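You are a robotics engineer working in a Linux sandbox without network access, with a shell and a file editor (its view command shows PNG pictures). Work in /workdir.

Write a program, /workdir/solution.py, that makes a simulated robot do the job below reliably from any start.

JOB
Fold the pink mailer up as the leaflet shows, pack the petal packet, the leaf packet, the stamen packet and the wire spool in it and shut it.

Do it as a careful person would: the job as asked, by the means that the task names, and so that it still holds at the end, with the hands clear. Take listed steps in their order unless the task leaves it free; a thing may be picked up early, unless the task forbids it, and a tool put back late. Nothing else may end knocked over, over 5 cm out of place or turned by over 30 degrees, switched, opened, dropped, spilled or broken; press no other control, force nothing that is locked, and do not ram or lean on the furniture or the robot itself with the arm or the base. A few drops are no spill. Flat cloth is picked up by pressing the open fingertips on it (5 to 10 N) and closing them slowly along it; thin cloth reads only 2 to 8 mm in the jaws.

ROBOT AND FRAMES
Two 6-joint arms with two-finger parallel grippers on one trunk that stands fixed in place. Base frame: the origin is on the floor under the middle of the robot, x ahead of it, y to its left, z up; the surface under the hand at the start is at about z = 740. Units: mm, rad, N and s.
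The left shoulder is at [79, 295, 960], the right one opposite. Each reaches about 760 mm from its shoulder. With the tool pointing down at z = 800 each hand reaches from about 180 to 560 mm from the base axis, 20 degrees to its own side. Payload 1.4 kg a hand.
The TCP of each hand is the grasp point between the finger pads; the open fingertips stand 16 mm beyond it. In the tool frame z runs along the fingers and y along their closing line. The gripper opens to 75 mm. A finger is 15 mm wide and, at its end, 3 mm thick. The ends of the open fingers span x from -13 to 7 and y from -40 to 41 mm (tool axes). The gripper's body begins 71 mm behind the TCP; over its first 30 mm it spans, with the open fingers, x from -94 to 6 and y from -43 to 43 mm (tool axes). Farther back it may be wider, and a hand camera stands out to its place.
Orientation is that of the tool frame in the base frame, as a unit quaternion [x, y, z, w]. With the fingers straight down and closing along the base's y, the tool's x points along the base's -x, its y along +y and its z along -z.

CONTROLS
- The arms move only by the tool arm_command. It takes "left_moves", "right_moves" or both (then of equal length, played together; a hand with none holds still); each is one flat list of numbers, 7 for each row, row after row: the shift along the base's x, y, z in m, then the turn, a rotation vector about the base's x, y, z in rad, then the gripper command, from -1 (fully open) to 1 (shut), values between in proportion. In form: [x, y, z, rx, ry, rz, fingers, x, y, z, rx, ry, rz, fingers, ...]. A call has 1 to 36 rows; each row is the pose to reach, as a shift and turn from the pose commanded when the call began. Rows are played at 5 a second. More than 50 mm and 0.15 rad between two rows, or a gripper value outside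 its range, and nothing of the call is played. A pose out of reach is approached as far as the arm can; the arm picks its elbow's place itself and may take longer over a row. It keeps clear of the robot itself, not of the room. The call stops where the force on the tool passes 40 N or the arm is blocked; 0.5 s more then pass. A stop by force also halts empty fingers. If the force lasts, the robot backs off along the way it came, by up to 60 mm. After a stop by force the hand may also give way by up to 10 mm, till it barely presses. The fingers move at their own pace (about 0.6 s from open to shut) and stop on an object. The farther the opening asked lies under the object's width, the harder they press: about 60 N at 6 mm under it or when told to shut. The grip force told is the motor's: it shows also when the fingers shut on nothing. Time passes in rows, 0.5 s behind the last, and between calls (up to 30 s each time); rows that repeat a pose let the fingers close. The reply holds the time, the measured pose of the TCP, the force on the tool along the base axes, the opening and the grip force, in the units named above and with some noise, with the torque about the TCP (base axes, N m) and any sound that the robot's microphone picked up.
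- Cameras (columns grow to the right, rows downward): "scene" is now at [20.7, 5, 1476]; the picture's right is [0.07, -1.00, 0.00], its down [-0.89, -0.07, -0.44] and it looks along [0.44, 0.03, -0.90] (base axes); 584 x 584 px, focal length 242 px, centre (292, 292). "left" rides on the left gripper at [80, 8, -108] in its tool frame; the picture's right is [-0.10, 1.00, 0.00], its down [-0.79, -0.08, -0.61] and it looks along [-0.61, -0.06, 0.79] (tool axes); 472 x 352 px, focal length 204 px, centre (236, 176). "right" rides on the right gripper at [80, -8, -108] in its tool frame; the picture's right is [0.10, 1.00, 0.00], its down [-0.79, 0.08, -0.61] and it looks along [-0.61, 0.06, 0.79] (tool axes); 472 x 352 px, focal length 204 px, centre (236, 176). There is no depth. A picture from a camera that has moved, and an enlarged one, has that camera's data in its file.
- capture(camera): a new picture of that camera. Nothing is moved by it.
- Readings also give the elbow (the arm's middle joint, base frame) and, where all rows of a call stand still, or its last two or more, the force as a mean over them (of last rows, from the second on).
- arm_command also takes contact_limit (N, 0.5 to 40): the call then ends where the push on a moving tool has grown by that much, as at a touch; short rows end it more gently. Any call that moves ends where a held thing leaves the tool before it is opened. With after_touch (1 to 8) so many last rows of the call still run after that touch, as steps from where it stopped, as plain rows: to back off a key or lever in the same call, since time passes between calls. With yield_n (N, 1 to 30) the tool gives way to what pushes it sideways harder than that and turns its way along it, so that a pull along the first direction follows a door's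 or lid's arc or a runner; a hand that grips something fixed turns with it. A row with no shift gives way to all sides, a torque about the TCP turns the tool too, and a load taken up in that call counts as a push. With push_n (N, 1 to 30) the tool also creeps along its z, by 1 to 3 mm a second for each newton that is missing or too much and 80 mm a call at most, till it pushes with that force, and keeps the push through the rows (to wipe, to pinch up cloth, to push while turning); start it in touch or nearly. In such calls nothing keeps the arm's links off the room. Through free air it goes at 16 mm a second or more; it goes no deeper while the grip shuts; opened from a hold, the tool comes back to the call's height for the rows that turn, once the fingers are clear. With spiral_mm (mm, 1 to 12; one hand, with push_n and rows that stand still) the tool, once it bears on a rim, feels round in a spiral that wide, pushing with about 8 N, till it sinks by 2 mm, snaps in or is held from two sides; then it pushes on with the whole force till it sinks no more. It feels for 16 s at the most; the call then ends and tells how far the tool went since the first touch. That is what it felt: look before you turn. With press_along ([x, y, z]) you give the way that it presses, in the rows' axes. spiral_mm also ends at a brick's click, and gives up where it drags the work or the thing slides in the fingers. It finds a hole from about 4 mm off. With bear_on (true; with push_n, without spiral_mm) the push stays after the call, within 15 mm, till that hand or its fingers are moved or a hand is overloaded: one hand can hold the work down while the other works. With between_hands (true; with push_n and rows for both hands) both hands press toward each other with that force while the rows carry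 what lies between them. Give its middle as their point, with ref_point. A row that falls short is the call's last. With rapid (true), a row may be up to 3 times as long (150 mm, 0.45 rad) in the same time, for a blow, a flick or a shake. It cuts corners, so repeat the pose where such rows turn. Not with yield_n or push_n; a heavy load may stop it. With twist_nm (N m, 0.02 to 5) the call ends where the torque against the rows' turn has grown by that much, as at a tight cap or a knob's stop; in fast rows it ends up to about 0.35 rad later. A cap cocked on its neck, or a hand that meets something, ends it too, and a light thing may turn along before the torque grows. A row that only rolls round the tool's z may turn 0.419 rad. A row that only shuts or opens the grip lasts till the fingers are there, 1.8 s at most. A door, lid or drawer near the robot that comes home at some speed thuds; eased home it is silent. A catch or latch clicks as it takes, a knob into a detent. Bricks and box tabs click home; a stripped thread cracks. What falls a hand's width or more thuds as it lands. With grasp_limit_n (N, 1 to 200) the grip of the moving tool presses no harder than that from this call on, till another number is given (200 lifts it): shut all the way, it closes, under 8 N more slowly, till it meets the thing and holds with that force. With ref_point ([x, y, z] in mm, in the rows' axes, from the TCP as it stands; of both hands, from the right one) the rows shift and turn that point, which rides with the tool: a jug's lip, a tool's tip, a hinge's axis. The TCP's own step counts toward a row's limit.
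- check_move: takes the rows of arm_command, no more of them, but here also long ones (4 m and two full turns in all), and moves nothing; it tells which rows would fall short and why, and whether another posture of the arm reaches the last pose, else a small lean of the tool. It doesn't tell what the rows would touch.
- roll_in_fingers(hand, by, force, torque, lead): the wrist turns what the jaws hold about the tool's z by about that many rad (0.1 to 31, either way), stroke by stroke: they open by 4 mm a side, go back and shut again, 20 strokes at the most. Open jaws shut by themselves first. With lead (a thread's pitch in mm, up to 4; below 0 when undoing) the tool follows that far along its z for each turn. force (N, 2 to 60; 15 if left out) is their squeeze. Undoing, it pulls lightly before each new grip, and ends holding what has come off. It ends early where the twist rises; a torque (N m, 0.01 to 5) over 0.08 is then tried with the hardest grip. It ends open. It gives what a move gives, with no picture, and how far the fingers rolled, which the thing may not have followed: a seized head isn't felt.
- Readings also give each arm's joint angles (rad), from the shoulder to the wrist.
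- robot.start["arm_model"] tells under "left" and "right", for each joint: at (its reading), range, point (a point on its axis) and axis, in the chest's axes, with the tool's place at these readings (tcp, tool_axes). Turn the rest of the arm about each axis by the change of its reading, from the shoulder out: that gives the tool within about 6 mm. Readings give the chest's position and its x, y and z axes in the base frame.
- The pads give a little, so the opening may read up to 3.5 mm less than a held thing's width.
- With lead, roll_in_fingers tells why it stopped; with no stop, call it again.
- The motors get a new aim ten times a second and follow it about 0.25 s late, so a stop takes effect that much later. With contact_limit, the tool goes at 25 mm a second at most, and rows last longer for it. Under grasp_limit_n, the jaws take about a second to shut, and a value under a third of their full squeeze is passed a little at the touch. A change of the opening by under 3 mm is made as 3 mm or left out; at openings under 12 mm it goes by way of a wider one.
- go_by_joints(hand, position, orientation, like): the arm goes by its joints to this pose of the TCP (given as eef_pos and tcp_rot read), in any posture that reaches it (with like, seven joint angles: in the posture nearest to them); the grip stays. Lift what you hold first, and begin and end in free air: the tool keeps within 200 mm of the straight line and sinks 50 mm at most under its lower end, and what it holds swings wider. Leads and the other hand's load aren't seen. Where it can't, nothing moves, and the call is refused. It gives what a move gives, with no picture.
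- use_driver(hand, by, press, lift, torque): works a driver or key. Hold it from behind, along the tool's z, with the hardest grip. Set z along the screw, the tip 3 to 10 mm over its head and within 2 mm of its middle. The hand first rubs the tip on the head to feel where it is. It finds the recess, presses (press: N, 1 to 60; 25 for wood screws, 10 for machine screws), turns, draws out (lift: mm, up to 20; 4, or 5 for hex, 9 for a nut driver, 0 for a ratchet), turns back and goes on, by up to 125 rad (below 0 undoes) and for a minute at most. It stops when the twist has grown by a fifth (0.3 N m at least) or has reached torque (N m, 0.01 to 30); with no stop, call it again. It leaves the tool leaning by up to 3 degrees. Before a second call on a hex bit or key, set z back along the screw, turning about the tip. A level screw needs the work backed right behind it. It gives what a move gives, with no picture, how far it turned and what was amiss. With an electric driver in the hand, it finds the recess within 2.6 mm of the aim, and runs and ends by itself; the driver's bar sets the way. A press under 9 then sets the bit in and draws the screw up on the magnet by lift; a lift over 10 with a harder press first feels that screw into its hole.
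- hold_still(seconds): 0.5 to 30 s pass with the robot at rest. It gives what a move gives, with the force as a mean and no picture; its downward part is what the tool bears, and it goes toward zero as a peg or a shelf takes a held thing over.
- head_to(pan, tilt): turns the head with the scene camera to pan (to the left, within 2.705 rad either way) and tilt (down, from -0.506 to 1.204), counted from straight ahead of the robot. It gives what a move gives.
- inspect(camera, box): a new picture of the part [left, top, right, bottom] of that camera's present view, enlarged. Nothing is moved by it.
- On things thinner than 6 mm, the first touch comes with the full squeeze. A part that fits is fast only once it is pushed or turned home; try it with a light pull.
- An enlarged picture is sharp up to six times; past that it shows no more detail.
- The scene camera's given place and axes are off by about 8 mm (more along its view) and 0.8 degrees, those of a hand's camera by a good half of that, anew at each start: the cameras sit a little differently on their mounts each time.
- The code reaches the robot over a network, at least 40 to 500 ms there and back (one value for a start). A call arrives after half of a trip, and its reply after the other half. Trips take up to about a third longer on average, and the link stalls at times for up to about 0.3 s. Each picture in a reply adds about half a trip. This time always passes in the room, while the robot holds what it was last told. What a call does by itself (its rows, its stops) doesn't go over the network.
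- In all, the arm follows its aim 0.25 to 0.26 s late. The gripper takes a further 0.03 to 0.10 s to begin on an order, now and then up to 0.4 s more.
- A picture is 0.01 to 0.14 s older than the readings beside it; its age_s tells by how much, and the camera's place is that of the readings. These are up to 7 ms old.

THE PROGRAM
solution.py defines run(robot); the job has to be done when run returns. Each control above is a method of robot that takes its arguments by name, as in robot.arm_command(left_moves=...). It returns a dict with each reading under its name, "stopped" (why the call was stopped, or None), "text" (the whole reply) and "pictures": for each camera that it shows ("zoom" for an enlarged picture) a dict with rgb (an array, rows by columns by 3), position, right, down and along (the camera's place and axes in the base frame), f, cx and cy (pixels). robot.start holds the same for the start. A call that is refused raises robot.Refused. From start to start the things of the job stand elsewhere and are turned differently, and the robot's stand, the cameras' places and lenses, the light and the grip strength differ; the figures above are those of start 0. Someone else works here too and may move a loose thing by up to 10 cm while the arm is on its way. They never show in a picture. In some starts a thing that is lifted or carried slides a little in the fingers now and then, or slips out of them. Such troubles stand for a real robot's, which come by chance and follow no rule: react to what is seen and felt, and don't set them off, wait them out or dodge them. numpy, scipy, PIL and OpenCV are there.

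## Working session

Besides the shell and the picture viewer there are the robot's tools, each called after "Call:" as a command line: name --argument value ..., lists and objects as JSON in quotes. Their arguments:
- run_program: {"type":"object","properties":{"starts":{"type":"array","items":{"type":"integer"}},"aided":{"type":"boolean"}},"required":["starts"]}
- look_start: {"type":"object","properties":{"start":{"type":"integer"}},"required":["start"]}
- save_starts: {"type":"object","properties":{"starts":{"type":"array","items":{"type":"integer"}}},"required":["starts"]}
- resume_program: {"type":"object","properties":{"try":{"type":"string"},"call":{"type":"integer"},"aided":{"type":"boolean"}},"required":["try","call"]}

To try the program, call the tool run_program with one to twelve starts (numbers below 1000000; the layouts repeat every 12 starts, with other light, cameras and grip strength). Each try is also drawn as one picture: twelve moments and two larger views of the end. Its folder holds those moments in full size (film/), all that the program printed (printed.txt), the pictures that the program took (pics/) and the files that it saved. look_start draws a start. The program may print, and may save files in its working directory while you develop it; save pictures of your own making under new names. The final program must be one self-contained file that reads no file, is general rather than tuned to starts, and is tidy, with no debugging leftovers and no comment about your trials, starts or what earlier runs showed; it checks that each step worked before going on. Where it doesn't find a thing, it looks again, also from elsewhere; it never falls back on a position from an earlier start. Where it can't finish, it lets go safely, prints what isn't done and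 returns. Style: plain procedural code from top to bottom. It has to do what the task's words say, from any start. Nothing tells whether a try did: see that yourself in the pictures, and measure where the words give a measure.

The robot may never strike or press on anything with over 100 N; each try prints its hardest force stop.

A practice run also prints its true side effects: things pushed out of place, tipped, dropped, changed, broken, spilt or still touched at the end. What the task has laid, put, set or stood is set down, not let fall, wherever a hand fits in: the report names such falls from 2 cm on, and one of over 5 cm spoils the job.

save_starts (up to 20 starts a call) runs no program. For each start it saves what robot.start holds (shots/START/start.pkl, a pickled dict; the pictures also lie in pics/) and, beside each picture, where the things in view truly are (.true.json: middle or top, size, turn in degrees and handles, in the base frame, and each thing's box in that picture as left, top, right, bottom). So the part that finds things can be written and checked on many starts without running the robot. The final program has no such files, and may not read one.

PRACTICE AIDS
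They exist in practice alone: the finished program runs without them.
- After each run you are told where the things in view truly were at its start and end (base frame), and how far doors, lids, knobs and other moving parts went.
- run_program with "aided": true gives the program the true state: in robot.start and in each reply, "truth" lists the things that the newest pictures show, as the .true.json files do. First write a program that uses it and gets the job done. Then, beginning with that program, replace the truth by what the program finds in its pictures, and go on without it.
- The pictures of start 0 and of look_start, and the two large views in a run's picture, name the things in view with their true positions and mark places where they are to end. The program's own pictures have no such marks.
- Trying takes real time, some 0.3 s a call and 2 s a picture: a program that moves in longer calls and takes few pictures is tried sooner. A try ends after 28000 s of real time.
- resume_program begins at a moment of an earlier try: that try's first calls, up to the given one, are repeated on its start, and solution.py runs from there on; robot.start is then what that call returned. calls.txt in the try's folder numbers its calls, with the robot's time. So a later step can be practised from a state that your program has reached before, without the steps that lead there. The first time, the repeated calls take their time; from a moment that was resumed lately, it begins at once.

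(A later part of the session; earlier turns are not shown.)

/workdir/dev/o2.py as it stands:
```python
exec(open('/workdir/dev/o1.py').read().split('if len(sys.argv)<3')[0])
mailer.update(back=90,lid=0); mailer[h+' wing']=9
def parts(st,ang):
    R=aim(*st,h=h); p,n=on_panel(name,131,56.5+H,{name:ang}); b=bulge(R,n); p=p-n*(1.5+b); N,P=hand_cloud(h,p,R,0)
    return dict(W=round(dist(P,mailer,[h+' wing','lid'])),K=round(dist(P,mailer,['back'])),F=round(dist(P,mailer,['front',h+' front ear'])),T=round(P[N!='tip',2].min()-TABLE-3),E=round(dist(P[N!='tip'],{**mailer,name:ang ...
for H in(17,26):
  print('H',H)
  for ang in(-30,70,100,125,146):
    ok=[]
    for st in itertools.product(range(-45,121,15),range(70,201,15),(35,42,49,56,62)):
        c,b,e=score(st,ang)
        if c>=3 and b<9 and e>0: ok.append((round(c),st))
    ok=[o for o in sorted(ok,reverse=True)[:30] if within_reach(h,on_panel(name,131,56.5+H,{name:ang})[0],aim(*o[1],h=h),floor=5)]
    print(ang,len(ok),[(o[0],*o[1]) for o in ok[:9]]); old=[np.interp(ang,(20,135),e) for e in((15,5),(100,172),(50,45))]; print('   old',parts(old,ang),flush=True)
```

```bash
cd /workdir && sed -n 250,470p src/p3_steps.py; cat src/p5_main.py
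```

```text
# ---------------------------------------------------------------- ears and side walls

def fold_ear(h, name):
    """Push an ear in, well past square, with the shut fingers."""
    def pushing(angles, rest, gap=0):
        for angle in angles:
            stance = (75, 90, 40) if front else [np.interp(angle, (0, 40, 70, 100, 125, 146), column) for column in (
                (9, 24, 43, 14, 2, 1), (88, 115, 134, 145, 165, 182), (50, 54, 55, 55, 50, 50))]
            R, (p, normal) = aim(*stance, h=h), on_panel(name, -131 * SIDE[h], -86 if front else 78.5, {name: angle})
            yield dict(p=p - normal * (1.5 + gap + bulge(R, normal)), R=R, g=0, at=NONE, v=12,
                       F=normal * spring(angle, 57, rest) / 36)

    front, rest, out = 'front' in name, mailer[name], -SIDE[h]
    start = next(pushing([min(rest, 0) - 8], 0, 10 if front else 20))
    move({h: [dict(start, by=along(60 * out, 0, 50), swing=True, v=40), dict(start, by=along(30 * out, 0, 5)),
              dict(start, v=20)]}, grasp_limit_n=200)
    expect({name: 88})
    world['tries'][name] += 1
    move({h: [*pushing((min(rest, 0), 10, 30, 50, 70, 85, 100, 115, 128, 138, 146), rest)]})
    wait(4)
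    move({h: [*pushing((130, 115, 100, 85, 70), 92), dict(by=along(50 * out, -10, 30), F=NONE)]})


def fold_ears(h, names):
    k = OTHER[h]
    take_front(k)
    carry(k, *work_place('sides'))
    move({k: dict(F=-13 * UP, n=2)})
    for name in names:
        fold_ear(h, name)
    move({k: leave(k, 56, 85)})


def right_lid(h):
    """Grip a wing, pull the back wall upright by it, and bend it and the lid back, out of the side wall's way."""
    def gripping(back, lid, wing):
        return riding(h, name, 110, 183, 35, {'back': back, 'lid': lid, name: wing})

    k, name, x = OTHER[h], h + ' wing', work_place('sides')[0]
    take_front(k)
    carry(k, x - 10, 0, 20 * SIDE[h])
    take_panel({h: gripping(mailer['back'], mailer['lid'], mailer[name])}, grip=40, distance=70, g=70)
    peak = gripping(93, -10, -27)
    crease = (on_panel('lid', -87 * SIDE[h], 119.5, {'back': 93})[0] - peak['p']) @ peak['R']
    move({h: [gripping(85, -3, 0), dict(peak, F=along(0, -3.2), at=crease), dict(n=10)],
          k: [dict(n=2), dict(F=along(0, 2.5, -10), n=5)]})
    expect({'back': 88, 'lid': -3, name: -10})
    move({h: dict(gripping(89, -5, -12), F=along(0, -0.5)), k: dict(F=-8 * UP, n=2)})
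    move({h: leave(h, 50, 75)})
    carry(k, x, 0, 0)
    move({k: leave(k, 56, 85)})


def side_angles(h, outer, top, inner):
    return {h + ' outer': outer, h + ' top': top, h + ' inner': inner}


def raise_side(h):
    """Tilt the mailer, lay its side on a finger, and raise the outer wall with that finger."""
    def pushing(angles, rest):
        for angle in angles:
            angles = side_angles(h, min(angle, 90), max(angle - 90, 0), 0)
            p, normal = behind(h + name, -reach * SIDE[h], -8, 3, angles)
            yield dict(finger(p, flat, 75), F=normal * spring(angle, 115, rest) / (reach - 98), v=12)

    k = OTHER[h]
    name, reach = (' inner', 195) if mailer[h + ' top'] + mailer[h + ' inner'] < 20 else (' outer', 150)
    take_front(k)
    carry(k, *work_place('sides'))
    flat, down = aim(0, 90, 68, h), dict(p=arms[k]['p'], R=arms[k]['R'], n=5)
    tilt, edge = turn(along(0, SIDE[h]), 7.5), beside(k, 98, 0)
    move({h: [dict(finger(beside(h, 250, -8, 70), flat, 75), swing=True),
              dict(finger(beside(h, 245, -8, 8), flat, 75), v=20)],
          k: [dict(F=NONE, n=2), dict(p=edge + tilt @ (down['p'] - edge), R=tilt @ down['R'], n=5)]})
    move({h: dict(finger(beside(h, reach, -8, 10 if reach > 160 else 6), flat, 75), v=12)})
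    move({k: [down, dict(F=-12 * UP, n=3)]})
    expect(side_angles(h, 48, mailer[h + ' top'], mailer[h + ' inner']))
    move({h: [*pushing((20, 35, 50, 65, 80, 90, 110), 0)]})
    wait(2)
    move({h: [*pushing((80, 60), 50), dict(by=along(-60 * SIDE[h], 0), F=NONE)]})
    move({k: leave(k, 56, 85)})


def fold_side(h):
    """Fold the inner wall over the ears and down, pinch the two walls together and press their tabs home."""
    def pushing(outer, top, inner, g, lean, force):
        p, normal = behind(h + ' inner', -207 * SIDE[h], -8, 4, side_angles(h, outer, top, inner))
        R = turn(along(0, -SIDE[h]), lean) @ aim(0, 180, 35, h)
        return dict(finger(p, R, g, along(SIDE[h], 0)), F=normal * force, v=10)

    def astride(outer):
        p, normal = behind(h + ' outer', -147 * SIDE[h], -8, 4, {h + ' outer': outer})
        R = turn(along(0, -SIDE[h]), min(90 - outer, 38)) @ aim(0, 180, 35, h)
        return dict(finger(p, R, 52, -normal), F=normal * spring(outer, 115, rest) / 49, v=10)

    k, rest = OTHER[h], mailer[h + ' outer']
    if mailer[h + ' top'] + mailer[h + ' inner'] < 50:
        way = [pushing(*stage) for stage in (
            (38, 0, 0, 52, 38, 0), (55, 0, 0, 52, 32, 0.3), (72, 0, 0, 52, 22, 0.6), (90, 0, 0, 52, 12, 1),
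            (90, 25, 15, 52, 5, 2), (90, 45, 30, 52, 0, 2), (90, 60, 45, 52, 0, 2))]
        approach = along(-45 * SIDE[h], 0, 10)
    else:
        way = [astride(outer) for outer in np.linspace(rest - 8, 92, 5)]
        approach = -60 * way[0]['R'][:, 2]
    take_front(k)
    carry(k, *work_place('sides'))
    move({h: [dict(way[0], by=approach, swing=True, v=30), dict(way[0], v=15)], k: dict(F=-12 * UP, n=3)},
         grasp_limit_n=200)
    expect(side_angles(h, 50, 40, 60))
    world['listening'] = h
    move({h: way[1:]})
    move({h: [pushing(90, top, inner, g, 0, 2) for top, inner, g in ((75, 50, 52), (80, 60, 44), (80, 75, 34), (80, 86, 26))]})
    move({h: [dict(p=beside(h, 95, -8, 30), g=18, F=NONE, at=NONE, n=2), dict(by=4 * UP, g=0, n=3), dict(n=8)]},
         grasp_limit_n=40)
    if opening(h) < 14:
        expect(side_angles(h, 90, 75, 105))
        move({h: [dict(g=13, n=2), dict(g=0, n=7), dict(by=-3 * UP, F=-14 * UP, n=6), dict(n=1)]}, grasp_limit_n=8)
    move({h: leave(h, 40, 70)})
    move({k: leave(k, 56, 85)})


def locked(h):
    return world['clicks'][h] >= 2


def press_side(h):
    """Press on the top of a side wall till its tabs click."""
    world['listening'] = h
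    move({h: [dict(p=beside(h, 93, -20, 95), R=aim(-90, 90, 10, h), g=16, at=NONE, swing=True),
              dict(p=beside(h, 93, -20, 70), v=15)]}, grasp_limit_n=200)
    move({h: [dict(by=-5 * UP, n=2), dict(F=-10 * UP, n=3)]})
    for force in (16, 21, 25, 29):
        if not locked(h):
            move({h: [dict(F=-force * UP, n=3), dict(n=1)]})
    move({h: [dict(F=NONE, n=3), dict(by=50 * UP, v=20)]})


# ---------------------------------------------------------------- the lid

def fold_tuck():
    """Grip the tuck flap from the side and bend it well over."""
    def gripping(lid, tuck, force=0):
        return dict(riding(LEFT, 'tuck', 62, 260, 40, {'lid': lid, 'tuck': tuck}), F=along(0, force))

    take_front(RIGHT)
    carry(RIGHT, 410, -15, -10)
    start = gripping(mailer['lid'], mailer['tuck'])
    move({LEFT: [dict(start, by=along(-55, 0), g=60, swing=True, v=40), dict(start, v=20)]})
    move({LEFT: dict(g=0, n=6)}, grasp_limit_n=40)
    expect({'tuck': 66, 'lid': -6})
    move({LEFT: [gripping(*stage) for stage in ((8, 20), (10, 45), (0, 70, 1), (-14, 93, 2), (-28, 116, 2.8))]})
    wait(5)
    move({LEFT: [gripping(-10, 90, 1), gripping(2, 66)]})
    move({LEFT: leave(LEFT, 40, 60)})
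    carry(RIGHT, 420, 0, 0)
    move({RIGHT: leave(RIGHT, 56, 85)})


def fold_wings():
    """Grip both wings, fold them in and lead them into the box; then lower the lid on by its edge."""
    def gripping(h, wing, lid, x, slant=32, force=0):
        angles = {h + ' wing': wing, 'lid': lid, 'x': x}
        return dict(riding(h, h + ' wing', 125, 174, slant, angles), F=-force * UP)

    def let_go(h):
        return [dict(g=22, F=NONE, n=3), dict(by=-40 * arms[h]['R'][:, 2], v=15), dict(by=along(-60 * SIDE[h], 0, 30))]

    def over_edge(lid, height=0, force=0):
        return dict(p=on_panel('lid', 20, 229.6, {'lid': lid})[0] + (height - 1) * UP, R=aim(70, -125, 35), g=18,
                    F=-force * UP, v=12)

    x = mailer['x']
    take_panel({h: gripping(h, mailer[h + ' wing'], mailer['lid'], x) for h in HANDS}, grip=25, distance=50, g=50)
    expect({'lid': 45, 'left wing': 88, 'right wing': 88})
    mailer.update(x=535, y=0, bearing=0)
    for stages in (((15, 0, x), (35, 0, 450), (55, 0, 480), (75, 2, 515), (92, 7, 535)),
                   ((92, 17, 535, 32, 0.5), (92, 27, 535, 33, 1))):
        move({h: [dict(gripping(h, *stage), n=4) for stage in stages] for h in HANDS})
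    move({LEFT: dict(F=-2.5 * UP, n=3), RIGHT: let_go(RIGHT)})
    move({RIGHT: [dict(over_edge(26, 40), by=along(60, 0), swing=True, v=30), over_edge(26, 30), over_edge(26, 3),
                  over_edge(30, 0, 2)]})
    move({LEFT: let_go(LEFT)})
    move({RIGHT: [over_edge(lid, 0, 3) for lid in (38, 47, 57)]})
    wait(5)
    move({RIGHT: [dict(by=30 * UP, F=NONE, v=5), dict(by=along(40, 0, 50))]})


def shut_lid():
    """Pin the box, push the tuck flap in behind the front wall with one finger and press the lid down with the other."""
    def on_tuck(lid, tuck, gap=0, g=36, steep=55):
        p, normal = on_panel('tuck', 0, 263, {'lid': lid, 'tuck': tuck})
        moment = 164 * np.clip(np.radians(tuck - rest + 22), 0, 0.58 + 0.004 * tuck) * (tuck > rest)
        down, back, _ = level(min(tuck + lid - 90, steep))
        return dict(finger(p - normal * (gap + 3 + 3 * max(0, -normal[2] - 0.6)), R, g), n=3,
                    F=moment / 34 * along(0, back, -down))

    def on_lid(lid, g, force):
        p, normal = behind('lid', 0, 209, 2.5, {'lid': lid})
        return dict(finger(p, R, g, UP), F=normal * force, n=3)

    lid, rest, R = mailer['lid'], mailer['tuck'], aim(90, 180, 48)
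    R = turn(R[:, 1] * np.sign(R[2, 1]), 15) @ R
    move({LEFT: [dict(p=at(-150, 0, 85), R=aim(90, 90, 35), g=56, at=NONE, swing=True), dict(p=at(-105, 0, 76), v=20),
                 dict(p=at(-91.5, 0, 74), n=3), dict(by=-5 * UP, n=2), dict(F=-5 * UP, n=2), dict(F=-22 * UP, n=4)],
          RIGHT: [dict(on_tuck(lid, rest, 50), swing=True, n=0), dict(on_tuck(lid, rest, 8), v=20, n=0)]},
         grasp_limit_n=200)
    expect({'lid': 90, 'tuck': 90})
    move({RIGHT: [on_tuck(*stage) for stage in ((lid, rest), (lid + 1, 80), (lid + 2, 92), (46, 104), (47, 116))]})
    move({RIGHT: [on_tuck(*stage, 0, 33, 50) for stage in ((54, 116), (61, 114), (68, 112))]})
    move({RIGHT: [on_lid(*stage) for stage in ((70, 45, 2.5), (74, 60, 3), (82, 60, 3), (90, 60, 3.5), (92, 60, 7))]})
    move({LEFT: [dict(F=NONE, n=3), dict(by=along(-30, 0, 40))]})
    wait(5)
    move({RIGHT: [dict(F=NONE, n=3), dict(by=along(0, -10, 15), v=5), dict(by=along(30, -10, 70))]})


# ---------------------------------------------------------------- the job

def begin(robot):
    world.update({'robot': robot, 'reply': robot.start, 'scene': as_view(robot.start['pictures']['scene']),
                  'scene errors': np.zeros(6), 'creased': set(), 'clicks': Counter(), 'listening': None,
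                  'tries': Counter(), 'things': {}, 'packed': [], 'calibrated': False})
    for h in HANDS:
        model = arm_model(robot.start['arm_model'][h])
        arms[h] = dict(read=model, true=model, errors=np.zeros(18), F=NONE, at=NONE, way=np.zeros(6))
        take_stock(h)


def calibrate():
    """Bring the cameras and the arms into one frame, with the flat blank as their gauge."""
    clear_view()
    survey()
    calibrate_scene_camera()
    before = dict(mailer)
    for h in HANDS:
        calibrate_arm(h)
    look()
    if np.hypot(mailer['x'] - before['x'], mailer['y'] - before['y']) > 6:
        raise Setback('the blank was moved meanwhile')
    world['calibrated'] = True


def look():
    """See where the mailer is, how its creases stand and what lies in it."""
    stand_by()
    fixed = {name for h in filter(locked, HANDS)
             for name in ('front', 'back', h + ' front ear', h + ' back ear', *side_angles(h, 0, 0, 0))}
    for name in fixed:
        mailer[name] = 81 if 'top' in name else 99 if 'inner' in name else 90
    view = find_mailer([name for name in PANELS if name in world['creased'] - fixed])
    if all(map(locked, HANDS)) and mailer['tuck'] < 40:
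        world['packed'] = [name for name in SIZES if in_box(view, name)]


def open_ears(h):
    """The ears of a side that are still to be pushed in; they have to stand nearly square for the side wall to rise.
    The push on the back ear may bend the front ear out again."""
    tries, names = world['tries'], [h + ' back ear', h + ' front ear']
    while names:
        fussy = mailer[h + ' outer'] < 30 and tries[names[0]] < 3 + tries['raise_side', h]
        if mailer[names[0]] < (77 if fussy else 60):
            break
        names.pop(0)
    return names


def side_step(h):
    """What is to be done next for a side wall that is not locked."""
    tries, outer = world['tries'], mailer[h + ' outer']
    if outer > 78 and tries['press_side', h] < tries['fold_side', h]:
        return press_side
    if min(local(on_panel(h + ' wing', -X * SIDE[h], 178)[0])[1] for X in (87, 140)) < 54:
        return right_lid
    if outer < 30:
        return raise_side
    return fold_side if locked(OTHER[h]) or tries['right_lid', h] > tries['fold_side', h] else right_lid


def next_step():
    """The first step of the job that is still to do, and its arguments; None when all is done."""
    if not world['calibrated']:
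        return calibrate,
    unlocked = [h for h in (RIGHT, LEFT) if not locked(h)]
    if not world['tries']['fold_ears', RIGHT]:
        if not world['tries']['raise_front',]:
            find_things()
            for name, (x, y, _) in sorted(world['things'].items(), key=lambda thing: -abs(thing[1][1])):
                if abs(y) < 410:
                    return park, name
        if mailer['front'] < 28:
            return (raise_front,) if lies_at(*work_place('front')) else (slide_blank, *work_place('front'))
        if mailer['front'] < (70 if 'back' not in world['creased'] else 50):
            return fold_front,
        if mailer['back'] < 30:
            return raise_back,
        if mailer['back'] < 76:
            return (fold_back,) if lies_at(*work_place('back')) else (bring, 'back')
    for h in unlocked:
        if open_ears(h):
            return fold_ears, h, open_ears(h)
    if unlocked:
        return side_step(unlocked[0]), unlocked[0]
    for name in SLOTS:
        if name not in world['packed']:
            find_things()
            if name not in world['things']:
                raise Setback(f'the {name} is not in view')
            place = world['things'][name]
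            return pack if choose_grip(nearer_hand(place), name, place, *packing_grip(name)) else park, name
    if mailer['tuck'] < 45:
        return fold_tuck,
    if min(mailer[h + ' wing'] for h in HANDS) < 70 or mailer['lid'] < 20:
        return fold_wings,
    if mailer['lid'] < 84:
        return shut_lid,
    return None


def let_go():
    """After a setback: take the load off both arms, open the jaws a little and draw the hands back from the work."""
    for stage in range(4):
        for h in HANDS:
            low = arms[h]['p'][2] < TABLE + 170
            try:
                if stage in (0, 2):
                    aim_anew(h)
                elif stage == 1 and low:
                    move({h: dict(g=min(opening(h) + 25, 75), n=4)})
                    move({h: dict(by=-70 * arms[h]['R'][:, 2] + 15 * UP, v=15)})
                elif stage == 3:
                    move({h: dict(by=50 * low * UP)})
                    stand_by(h)
            except (Setback, world['robot'].Refused) as setback:
                print(f'While the {h} hand drew back:', setback)


def run(robot):
    begin(robot)
    setbacks = 0
    while setbacks < 12:
        try:
            if world['calibrated']:
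                look()
            step = next_step()
            if step is None:
                print('The mailer is folded, packed and shut.')
                return
            task = step[0].__name__, *step[1:2]
            world['tries'][task] += 1
            if world['tries'][task] > (10 if step[0] is slide_blank else 7):
                break
            world['listening'] = None
            perform(step)
        except (Setback, robot.Refused) as setback:
            print('Setback:', setback)
            setbacks += 1
            let_go()
    print('Not done')


def perform(step):
    step[0](*step[1:])
```

```bash
cd /workdir && ls runs/048_start6/pics | tail -40 | tr '\n' ' '; cat dev/mont.py; cat src/harness.py
```

```text
284_zoom.json 284_zoom.png 289_zoom.json 289_zoom.png 298_right.json 298_right.png 299_zoom.json 299_zoom.png 301_right.json 301_right.png 302_zoom.json 302_zoom.png 304_right.json 304_right.png 305_zoom.json 305_zoom.png 310_right.json 310_right.png 311_zoom.json 311_zoom.png 316_zoom.json 316_zoom.png 325_left.json 325_left.png 326_zoom.json 326_zoom.png 328_left.json 328_left.png 329_zoom.json 329_zoom.png 331_left.json 331_left.png 332_zoom.json 332_zoom.png 336_left.json 336_left.png 337_zoom.json 337_zoom.png 343_zoom.json 343_zoom.png import sys,glob,os
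from PIL import Image,ImageDraw
# mont.py RUN cols size [ids or pattern...]
run=sys.argv[1]
d=sorted(glob.glob('/workdir/runs/*'))[-1] if run=='last' else glob.glob(f'/workdir/runs/{run}*')[0]
cols=int(sys.argv[2]); sz=int(sys.argv[3])
fs=[f for f in sorted(glob.glob(d+'/pics/*.png')) if not os.path.basename(f).startswith('000')]
a=sys.argv[4:]
if a:
    if ':' in a[0]:
        i,j=a[0].split(':'); fs=fs[int(i) if i else None:int(j) if j else None]
    else: fs=[f for f in fs if any((x.isdigit() and int(os.path.basename(f).split('_')[0])==int(x)) or (not x.isdigit() and x in f) for x in a)]
rows=(len(fs)+cols-1)//cols
W=Image.new('RGB',(cols*sz,rows*sz))
for i,f in enumerate(fs):
    m=Image.open(f).convert('RGB'); k=sz/max(m.size); m=m.resize((int(m.size[0]*k),int(m.size[1]*k)),Image.LANCZOS)
    ImageDraw.Draw(m).text((3,3),os.path.basename(f)[:-4],fill=(255,255,0))
    W.paste(m,((i%cols)*sz,(i//cols)*sz))
W.save('/workdir/v.png'); print(d,len(fs))
# ======== dev harness
import pickle,sys,time,base64,zlib,traceback
np.set_printoptions(precision=1,suppress=True,linewidth=220)
LOG=open('log.txt','w'); DEV=dict(truth={},shown={},rec=[],calls=0,states={},stop=None,zoom=(),resume=None,hook=None)
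def log(*a): print(*a,file=LOG,flush=True)
SHORT={'front wall':'front','back wall':'back','lid':'lid','tuck flap':'tuck'}
for _s in HANDS: SHORT.update({_s+' outer wall':_s+' outer',_s+' wall top':_s+' top',_s+' inner wall':_s+' inner',_s+' front ear':_s+' front ear',_s+' back ear':_s+' back ear',_s+' lid wing':_s+' wing'})
def ab(k): return k.replace('left ','L').replace('right ','R').replace('front ear','fe').replace('back ear','be').replace('outer','O').replace('inner','I').replace('top','S').replace('wing','W').replace('front','F').replace('back','K').replace('bearing','b')
def short(s): return ' '.join('%s=%.0f'%(ab(k),v) for k,v in s.items() if abs(v)>.6)
def iv(v): return '(%s)'%','.join('%.0f'%x for x in v)
def true_shape():
    d={SHORT[n[12:]]:t['now'] for n,t in DEV['truth'].items() if 'now' in t}; t=DEV['truth'].get('pink mailer')
    if t:
        d.update(x=t['centre'][0],y=t['centre'][1],bearing=wrap(t['yaw']+90),tilt=t['tilt'])
        if 'gauge' in DEV: d['x'],d['y'],_=mine(vec(d['x'],d['y'],0)); d['bearing']=wrap(d['bearing']+DEV['gauge'][0])
    return d
def mine(p): a,t,m=DEV['gauge']; return turn(UP,a)@(np.array(p,float)-t)+m
def true_things():
    s=true_shape(); out=[]
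    for n in SIZES:
        t=DEV['truth'].get(n)
        if t and 'gauge' in DEV:
            p=mine(t['centre']); l=(p-vec(s['x'],s['y'],TABLE))@turn(UP,s['bearing']-90)
            out.append('%s%s%s'%(n[:2],'in'+iv([*l,wrap(t['yaw']-s['bearing'],180)]) if norm(l[:2])<110 else iv([*p[:2],p[2]-TABLE,wrap(t['yaw'],180)]),' tilt%d'%t['tilt'] if t['tilt']>3 else ''))
    return out
def news():
    s=true_shape(); ch={k:v for k,v in s.items() if abs(v-DEV['shown'].get(k,0))>1.6}; DEV['shown'].update(ch)
    return ' '.join('%s=%.0f'%(ab(k),v) for k,v in ch.items())
class Spy:
    def __init__(s,r): s.r=r; s.start=r.start; s.Refused=r.Refused; s.note(r.start)
    def note(s,r):
        for t in r.get('truth',[]): DEV['truth'][t['name']]=t
    def __getattr__(s,n):
        def f(**k):
            r=getattr(s.r,n)(**k); s.note(r); DEV['calls']+=1
            if n in('inspect','capture'):
                p=list(r['pictures'].values())[0]; DEV['rec'].append(dict(call=DEV['calls'],by=sys._getframe(2).f_code.co_name,kind=k['camera'],pic={a:b for a,b in p.items() if a!='rgb'},truth=true_shape(),mailer=dict(mailer)))
            else:
                extra=[l for l in r['text'].splitlines() if l.startswith(('heard','stopped')) or 'reach' in l or 'leant' in l or 'short' in l]
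                if extra: log('  NOTE',DEV['calls'],extra)
            return r
        return f
def who():
    f=sys._getframe(2); names=[]
    while f and f.f_code.co_name not in('perform','run'):
        if f.f_code.co_name not in('move','play','<module>','_play','wait'): names.append('%s:%d'%(f.f_code.co_name,f.f_lineno-f.f_code.co_firstlineno))
        f=f.f_back
    return names
_play=play
def play(steps,options):
    names=who(); want={h:steps[-1][h]['p'] for h in steps[0]}
    try: _play(steps,options)
    finally:
        if names and not any(n.startswith(('stand_by','calibrate','clear_view')) for n in names):
            log('  #%d %s'%(DEV['calls'],names[0]),*['%s%s e%s g%.0f f%.0f'%(h[0],iv(local(where(h)[0])),iv((where(h)[0]-want[h])@turn(UP,mailer['bearing']-90)),opening(h),norm(world['reply'][h+'_wrist_force'])) for h in want],'|',news())
    if any(n.split(':')[0] in DEV['zoom'] or n in DEV['zoom'] for n in names[:1]): scene_view([at(0,0,50)+190*level(b) for b in(0,90,180,270)])
_wait=wait
def wait(seconds): _wait(seconds); log('  #%d wait |'%DEV['calls'],news())
def state():
    w={k:v for k,v in world.items() if k not in('robot','reply','scene','first view')}; f=world['first view']
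    w['first view']={k:(np.uint8(v) if k in('pink','pale','table') else v) for k,v in f.items() if k not in('red','blue','bright')}
    return base64.b85encode(zlib.compress(pickle.dumps(dict(world=w,mailer=dict(mailer),gauge=DEV.get('gauge'),arms={h:{k:arms[h].get(k) for k in('read','errors','colours')} for h in HANDS})))).decode()
_look=look
def look():
    _look(); t=true_shape()
    if 'gauge' not in DEV and 'x' in t:
        m=DEV['cal']; DEV['gauge']=(wrap(m['bearing']-t['bearing']),vec(t['x'],t['y'],0),vec(m['x'],m['y'],0)); t=true_shape()
    DEV['shown']=dict(t); DEV['states'][DEV['calls']]=state(); dump()
    log('LOOK #%d t=%.0f'%(DEV['calls'],world['reply']['time_s']),short(mailer),'u%.3f'%DEV.get('un',0),'| ERR',' '.join('%s%+.0f'%(ab(k),wrap(mailer[k]-v)) for k,v in t.items() if k in mailer and abs(wrap(mailer[k]-v))>(2 if k in('x','y','bearing') else 4)),*([x for x in true_things() if 'in(' in x or 'tilt' in x]),world['packed'] or '')
_un=unexplained
def unexplained(view,shape): DEV['un']=_un(view,shape); return DEV['un']
_csc=calibrate_scene_camera
def calibrate_scene_camera(): _csc(); DEV['cal']=dict(mailer)
_ft=find_things
def find_things(): _ft(); log('  things',*['%s%s'%(n[:2],iv(p)) for n,p in world['things'].items()],'| true',*true_things())
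_f1=find_thing
def find_thing(view,name,colours):
    p=_f1(view,name,colours)
    if 'q' in view: log('  hand sees',name[:2],p if p is None else iv(p),'| true',*[x for x in true_things() if x[:2]==name[:2]])
    return p
_perform=perform
class Quit(BaseException): pass
def perform(step):
    if DEV['stop'] and DEV['stop'](step): raise Quit
    log('STEP',step[0].__name__,*[a if isinstance(a,str) else ','.join(map(ab,a)) if isinstance(a,list) else '%.0f'%a for a in step[1:]])
    try: _perform(step)
    except Setback as e: log('SETBACK',e); raise
def dump(): pickle.dump(dict(rec=DEV['rec'],states=DEV['states']),open('rec.pkl','wb'))
_begin=begin
def begin(robot):
    _begin(robot)
    if DEV['resume']:
        d=pickle.loads(zlib.decompress(base64.b85decode(DEV['resume']))); world.update(d['world']); mailer.update(d['mailer']); DEV['gauge']=d['gauge']; world['calibrated']=True
        for k in('pink','pale','table'): world['first view'][k]=np.float32(world['first view'][k])
        for h in HANDS:
            a=arms[h]; a.update(d['arms'][h]); a['true']=corrected(a['read'],a['errors']); take_stock(h); aim_anew(h)
        if DEV['hook']: DEV['hook']()
_run=run
def run(robot):
    try: _run(Spy(robot))
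    except Quit: log('QUIT')
    except Exception: log('CRASH',traceback.format_exc()); raise
    finally: dump(); log('END t=%.0f'%world['reply']['time_s'],short(true_shape()),*true_things())
```

```bash
cd /workdir && ls runs/048_start3/pics | tail -60 | grep png | tr '\n' ' '; python3 dev/mont.py 048_start6 4 400 298 299 301 302 325 326 328 329
```

```text
256_zoom.png 272_zoom.png 286_zoom.png 294_right.png 295_zoom.png 298_right.png 299_zoom.png 301_right.png 302_zoom.png 306_right.png 307_zoom.png 313_zoom.png 321_right.png 322_zoom.png 324_right.png 325_zoom.png 327_right.png 328_zoom.png 333_right.png 334_zoom.png 339_zoom.png 348_left.png 349_zoom.png 351_left.png 352_zoom.png 354_left.png 355_zoom.png 359_left.png 360_zoom.png 366_zoom.png /workdir/runs/048_start6 8
```

View /workdir/v.png

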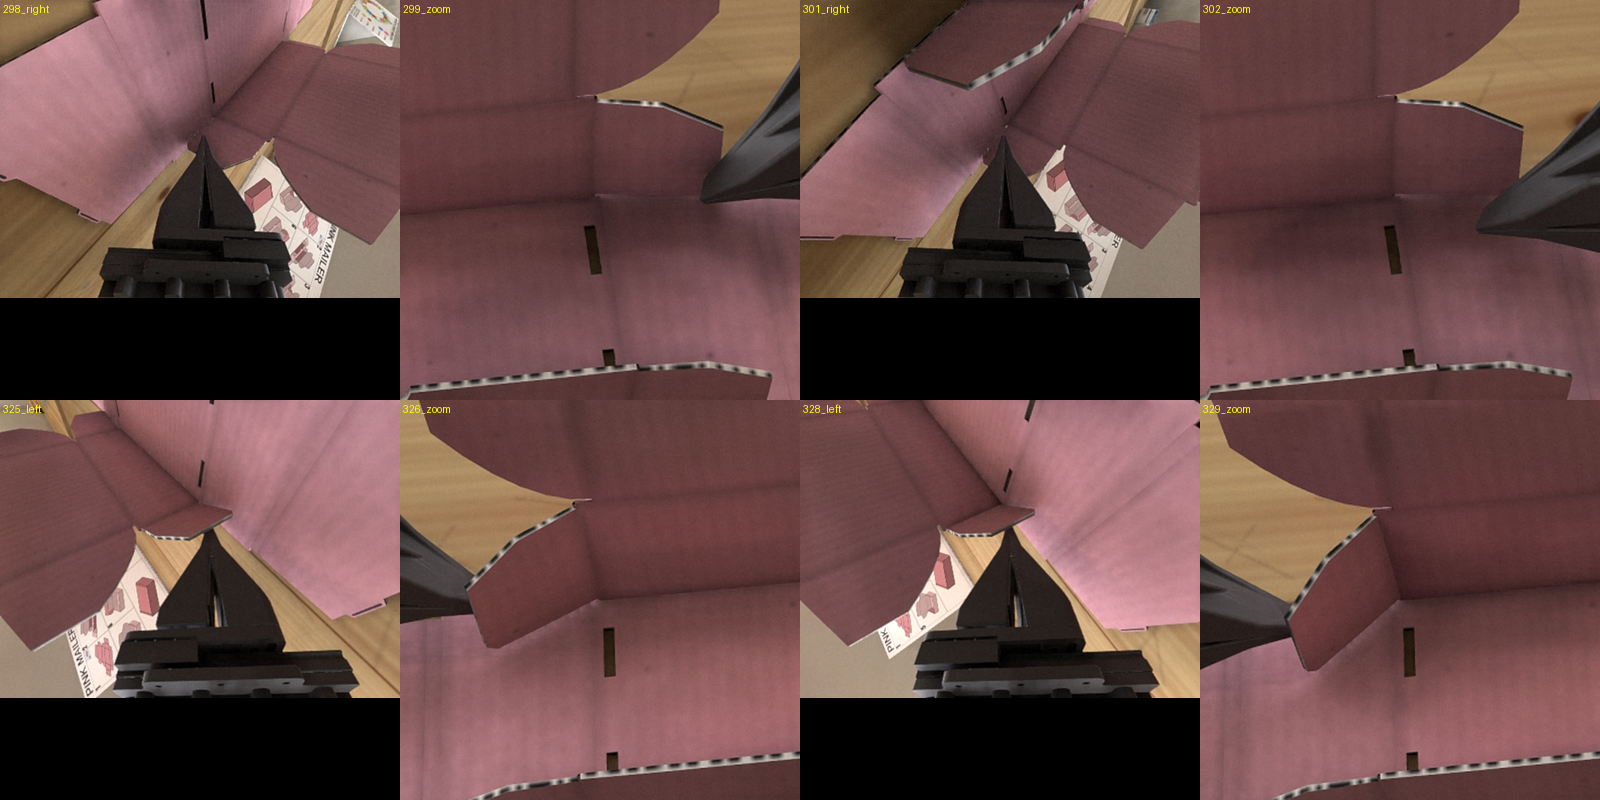

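```bash
cd /workdir && grep -n -A14 "fold_ears left" runs/048_start5/log.txt | cut -c1-230 | head -24; grep LOOK runs/048_start5/log.txt | tail -4 | cut -c1-250; ls runs/048_start5/pics | tail -44 | grep png | tr '\n' ' '
```

```text
134:STEP fold_ears left Lbe
135-  #238 take_panel:2 r(39,-58,25) e(1,0,-0) g60 f4 | 
136-  #239 take_panel:3 r(37,-56,26) e(-1,2,0) g2 f2 | F=86 x=414
137-  #240 carry:2 r(36,-54,32) e(-1,4,2) g2 f4 | tilt=3
138-  #241 carry:4 r(34,-58,27) e(-2,-0,2) g2 f13 | F=89 x=408 y=-2 tilt=0
139-  #242 fold_ears:4 r(36,-57,28) e(-3,-0,3) g2 f19 | 
140-  #243 fold_ear:10 l(-110,106,1) e(-2,-6,-9) g0 f7 | 
141-  #244 fold_ear:13 l(-129,46,35) e(2,-5,9) g0 f2 | 
142-  EAR 30 Lbe=-20 K=76 r30 h30 n29
143-  #247 fold_ear:13 l(-122,27,23) e(2,-13,-5) g0 f2 | 
144-  EAR 50 Lbe=-20 K=76 r19 h14 n41
145-  #250 fold_ear:13 l(-112,25,28) e(3,-7,-2) g0 f4 | 
146-  EAR 70 Lbe=-20 K=76 r8 h19 n41
147-  #253 fold_ear:13 l(-90,24,33) e(4,-3,1) g0 f4 | 
148-  EAR 100 Lbe=-20 K=76 r-13 h23 n36
--
157:STEP fold_ears left Lbe
158-  #263 take_panel:2 r(39,-60,25) e(1,-2,-0) g60 f4 | 
159-  #264 take_panel:3 r(36,-57,26) e(-2,2,1) g2 f3 | F=86 x=411
160-  #265 carry:2 r(34,-54,33) e(-2,3,2) g2 f3 | y=-0 tilt=3
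161-  #266 carry:4 r(32,-56,28) e(-3,2,3) g2 f12 | F=88 tilt=0
162-  #267 fold_ears:4 r(35,-58,29) e(-5,1,3) g2 f17 | 
163-  #268 fold_ear:10 l(-111,104,-9) e(-2,-8,-19) g0 f4 | 
164-  #269 fold_ear:13 l(-129,46,36) e(2,-5,10) g0 f2 | 
LOOK #212 t=406 F=78 K=89 lid=2 Lbe=-20 LW=2 Rbe=-21 RW=8 x=386 y=49 b=-41 u0.001 | ERR  
LOOK #237 t=458 F=82 K=76 lid=2 Lbe=-20 Rbe=90 RW=6 x=410 y=2 u0.000 | ERR  
LOOK #262 t=508 F=82 K=76 lid=3 Lbe=-20 LW=2 Rbe=90 RW=7 x=407 y=-1 u0.000 | ERR  
LOOK #287 t=558 F=82 K=76 lid=3 Lbe=-20 LW=1 Rbe=90 RW=7 x=410 b=-1 u0.000 | ERR  
266_zoom.png 270_right.png 271_zoom.png 277_zoom.png 286_left.png 287_zoom.png 289_left.png 290_zoom.png 292_left.png 293_zoom.png 297_left.png 298_zoom.png 304_zoom.png 312_left.png 313_zoom.png 316_left.png 317_zoom.png 319_left.png 320_zoom.png 324_left.png 325_zoom.png 330_zoom.png 
```

```bash
cd /workdir && for s in 0 5 3 6; do echo == $s; grep -E "fold_ear:10" runs/048_start$s/log.txt | cut -c1-200; done; python3 dev/mont.py 048_start5 4 400 286 287 312 313; cat dev/o3.py | head -60
```

```text
== 0
  #211 fold_ear:10 r(109,106,24) e(1,-0,-1) g0 f5 | 
  #236 fold_ear:10 r(127,97,21) e(1,1,2) g0 f5 | 
  #261 fold_ear:10 l(-107,109,15) e(1,-1,-1) g0 f5 | 
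== 5
  #218 fold_ear:10 r(110,108,24) e(1,1,1) g0 f6 | 
  #243 fold_ear:10 l(-110,106,1) e(-2,-6,-9) g0 f7 | 
  #268 fold_ear:10 l(-111,104,-9) e(-2,-8,-19) g0 f4 | 
== 3
  #250 fold_ear:10 r(110,106,23) e(2,-0,-1) g0 f6 | 
  #275 fold_ear:10 r(128,95,20) e(1,0,1) g0 f7 | 
  #300 fold_ear:10 l(-109,112,12) e(-0,1,3) g0 f4 | 
== 6
  #228 fold_ear:10 r(106,119,46) e(-2,13,22) g0 f3 | 
  #253 fold_ear:10 r(126,94,25) e(-0,-0,3) g0 f4 | 
  #278 fold_ear:10 l(-110,104,9) e(-2,-5,-10) g0 f2 | 
/workdir/runs/048_start5 4
exec(open('/workdir/dev/o2.py').read().split('for H in')[0])
H=21; KN=(0,40,70,100,125,146); X0=np.array([(15,88,46),(30,110,48),(42,132,52),(15,147,57),(2,168,50),(0,178,49)],float)
AN=(0,20,40,55,70,85,100,112,125,138,146)
def st(X,a): return [np.interp(a,KN,X[:,i]) for i in range(3)]
def val(X,a):
    mailer.update(back=93 if a<60 else 90,lid=0); mailer[h+' wing']=10; d=parts(st(X,a),a)
    return min(d['W'],d['F']+2,d['T']+4,4*d['E']+(6 if a<140 else 18),40-3*d['b'])
rng=np.random.default_rng(0); V=[val(X0,a) for a in AN]; cost=lambda V,X:np.sum(np.exp(-np.array(V)/4))+1e-5*np.sum(np.diff(X,axis=0)**2)
for it in range(900):
    i=rng.integers(6); X=X0.copy(); X[i]+=np.round(rng.normal(0,(5,4,2))); 
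    if X[0,1]<86: continue
    W=[val(X,a) if (KN[max(i-1,0)]<=a<=KN[min(i+1,5)]) else v for a,v in zip(AN,V)]
    if cost(W,X)<cost(V,X0) and within_reach(h,on_panel(name,131,56.5+H,{name:KN[i]})[0],aim(*X[i],h=h),floor=5): X0,V=X,W
print(X0.T,V)
for a in AN: val(X0,a); print(a,parts(st(X0,a),a),within_reach(h,on_panel(name,131,56.5+H,{name:a})[0],aim(*st(X0,a),h=h),floor=5))
```

View /workdir/v.png

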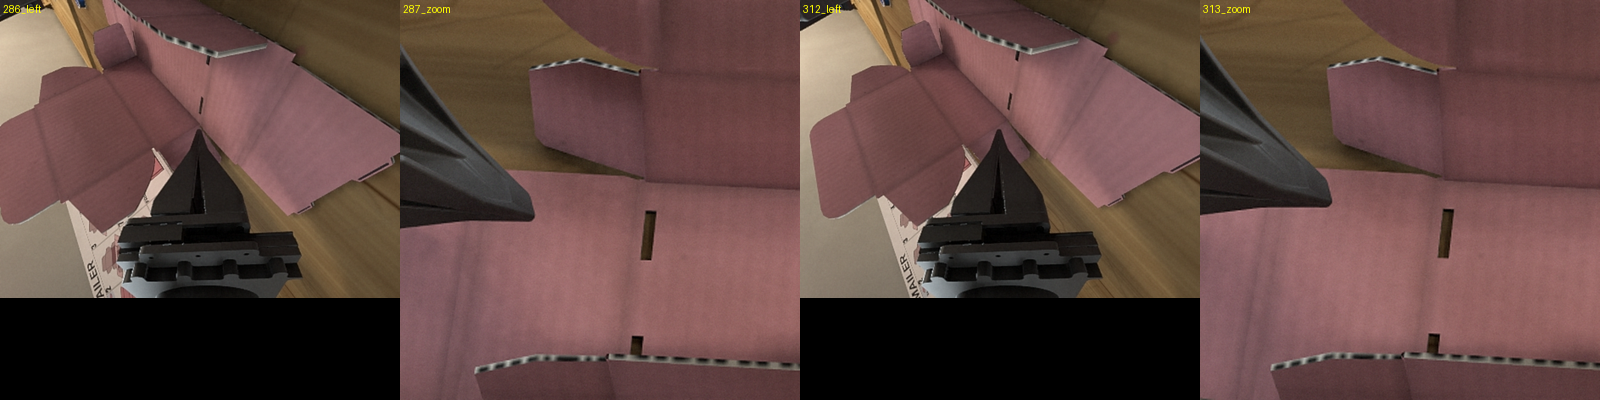

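```bash
cd /workdir && for s in 5 6; do echo == $s; grep -E "fold_ear:1[0-9]" runs/048_start$s/log.txt | cut -c1-90 | paste - - ; done; cat dev/o2.py | head -30; cat dev/off.py
```

```text
== 5
  #218 fold_ear:10 r(110,108,24) e(1,1,1) g0 f6 | 	  #219 fold_ear:13 r(131,43,22) e(1,-2,-1) g0 f5 | Rbe=31
  #222 fold_ear:13 r(124,29,22) e(0,-5,-2) g0 f5 | Rbe=50	  #225 fold_ear:13 r(114,22,23) e(-1,-3,-1) g0 f4 | Rbe=68
  #228 fold_ear:13 r(91,18,25) e(-3,-2,1) g0 f3 | Rbe=98	  #229 fold_ear:13 r(70,31,31) e(-7,6,7) g0 f4 | K=75 Rbe=132
  #230 fold_ear:13 r(61,39,31) e(-7,7,7) g0 f5 | Rbe=152	  #234 fold_ear:17 r(165,16,54) e(1,0,0) g0 f4 | Rbe=89
  #243 fold_ear:10 l(-110,106,1) e(-2,-6,-9) g0 f7 | 	  #244 fold_ear:13 l(-129,46,35) e(2,-5,9) g0 f2 | 
  #247 fold_ear:13 l(-122,27,23) e(2,-13,-5) g0 f2 | 	  #250 fold_ear:13 l(-112,25,28) e(3,-7,-2) g0 f4 | 
  #253 fold_ear:13 l(-90,24,33) e(4,-3,1) g0 f4 | 	  #254 fold_ear:13 l(-67,39,40) e(9,7,10) g0 f4 | 
  #255 fold_ear:13 l(-58,47,37) e(10,8,8) g0 f4 | 	  #259 fold_ear:17 l(-165,20,59) e(-1,-1,-1) g0 f4 | 
  #268 fold_ear:10 l(-111,104,-9) e(-2,-8,-19) g0 f4 | 	  #269 fold_ear:13 l(-129,46,36) e(2,-5,10) g0 f2 | 
  #272 fold_ear:13 l(-123,22,20) e(1,-18,-8) g0 f2 | 	  #275 fold_ear:13 l(-112,23,28) e(3,-8,-3) g0 f3 | 
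  #278 fold_ear:13 l(-90,24,34) e(4,-3,2) g0 f4 | 	  #279 fold_ear:13 l(-67,38,40) e(9,6,10) g0 f3 | 
  #280 fold_ear:13 l(-60,47,37) e(8,8,8) g0 f4 | 	  #284 fold_ear:17 l(-165,21,59) e(-1,-1,-2) g0 f3 | 
== 6
  #228 fold_ear:10 r(106,119,46) e(-2,13,22) g0 f3 | 	  #229 fold_ear:13 r(129,28,19) e(-1,-17,-5) g0 f1 | Rbe=12
  #232 fold_ear:13 r(120,26,19) e(-4,-7,-4) g0 f5 | Rbe=10	  #235 fold_ear:13 r(111,18,22) e(-4,-7,-1) g0 f4 | 
  #238 fold_ear:13 r(89,17,25) e(-5,-2,2) g0 f5 | 	  #239 fold_ear:13 r(65,31,34) e(-11,7,11) g0 f4 | 
  #240 fold_ear:13 r(57,40,34) e(-11,9,11) g0 f4 | 	  #244 fold_ear:17 r(166,14,53) e(2,-1,-0) g0 f4 | 
  #253 fold_ear:10 r(126,94,25) e(-0,-0,3) g0 f4 | 	  #254 fold_ear:13 r(132,41,20) e(2,-5,-4) g0 f5 | Rbe=9 K=84
  #257 fold_ear:13 r(122,28,22) e(-2,-8,-3) g0 f5 | 	  #260 fold_ear:13 r(111,19,23) e(-4,-8,-2) g0 f4 | 
  #263 fold_ear:13 r(89,19,27) e(-5,-2,1) g0 f5 | 	  #264 fold_ear:13 r(66,33,36) e(-11,7,11) g0 f5 | 
  #265 fold_ear:13 r(57,43,36) e(-11,10,12) g0 f4 | 	  #269 fold_ear:17 r(166,17,54) e(2,0,-1) g0 f4 | 
  #278 fold_ear:10 l(-110,104,9) e(-2,-5,-10) g0 f2 | 	  #279 fold_ear:13 l(-131,45,20) e(-1,-2,-4) g0 f5 | Lbe=28
  #282 fold_ear:13 l(-126,33,23) e(-2,-3,-3) g0 f4 | K=87 Lbe=43	  #285 fold_ear:13 l(-115,23,22) e(-1,-4,-5) g0 f5 | Lbe=64
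  #288 fold_ear:13 l(-92,21,27) e(2,-1,0) g0 f4 | Lbe=95	  #289 fold_ear:13 l(-70,33,33) e(7,6,7) g0 f5 | K=72 Lbe=131
  #290 fold_ear:13 l(-61,42,33) e(7,8,7) g0 f4 | K=69 Lbe=148	  #294 fold_ear:17 l(-165,16,54) e(-0,-1,-2) g0 f4 | Lbe=86
exec(open('/workdir/dev/o1.py').read().split('if len(sys.argv)<3')[0])
mailer.update(back=90,lid=0); mailer[h+' wing']=9
def parts(st,ang):
    R=aim(*st,h=h); p,n=on_panel(name,131,56.5+H,{name:ang}); b=bulge(R,n); p=p-n*(1.5+b); N,P=hand_cloud(h,p,R,0)
    return dict(W=round(dist(P,mailer,[h+' wing','lid'])),K=round(dist(P,mailer,['back'])),F=round(dist(P,mailer,['front',h+' front ear'])),T=round(P[N!='tip',2].min()-TABLE-3),E=round(dist(P[N!='tip'],{**mailer,name:ang},[name])),b=round(b))
for H in(17,26):
  print('H',H)
  for ang in(-30,70,100,125,146):
    ok=[]
    for st in itertools.product(range(-45,121,15),range(70,201,15),(35,42,49,56,62)):
        c,b,e=score(st,ang)
        if c>=3 and b<9 and e>0: ok.append((round(c),st))
    ok=[o for o in sorted(ok,reverse=True)[:30] if within_reach(h,on_panel(name,131,56.5+H,{name:ang})[0],aim(*o[1],h=h),floor=5)]
    print(ang,len(ok),[(o[0],*o[1]) for o in ok[:9]]); old=[np.interp(ang,(20,135),e) for e in((15,5),(100,172),(50,45))]; print('   old',parts(old,ang),flush=True)
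import pickle,sys,time,glob,json
for f in ('p1_core','p2_vision'): exec(open('/workdir/src/%s.py'%f).read())
np.set_printoptions(precision=1,suppress=True,linewidth=220)
def rec(run):
    d=pickle.load(open(glob.glob('/workdir/runs/%s/rec.pkl'%run)[0],'rb'))
    for r in d['rec']: r['pic']['rgb']=cv2.imdecode(r['pic']['rgb'],1)
    return d
def load(f):
    p=json.load(open(f+'.json')); p['rgb']=cv2.imread(f+'.png')[...,::-1].copy(); return p
def true0(s): 
    t=json.load(open('/workdir/shots/%d/pics/000_scene.true.json'%s)); return {x['name']:x for x in (t if isinstance(t,list) else t.get('things',t))}
import base64,zlib
def looks(run):
    """yield (call, truth, mailer before, picture) for each mailer_view; sets world from the saved state"""
    d=pickle.load(open('/workdir/runs/%s/rec.pkl'%run,'rb')); files=sorted(glob.glob('/workdir/runs/%s/pics/*.json'%run),key=lambda f:int(f.split('/')[-1].split('_')[0]))
    metas=[(f,json.load(open(f))) for f in files]; out=[]; j=0
    for r in d['rec']:
        while not(abs(metas[j][1]['f']-r['pic']['f'])<.01 and abs(metas[j][1]['cx']-r['pic']['cx'])<.01 and np.allclose(metas[j][1]['position'],r['pic']['position'],atol=.2)): j+=1
        r['file']=metas[j][0][:-5]; j+=1
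        if r['call'] in d['states']: r['state']=d['states'][r['call']]; out.append(r)
    return out
def enter(r):
    s=pickle.loads(zlib.decompress(base64.b85decode(r['state']))); world.update(s['world']); mailer.clear(); mailer.update(r['mailer'])
    for k in('pink','pale','table'): world['first view'][k]=np.float32(world['first view'][k])
    return mark_card(shifted(as_view(load(r['file'])),world['scene errors']))
```

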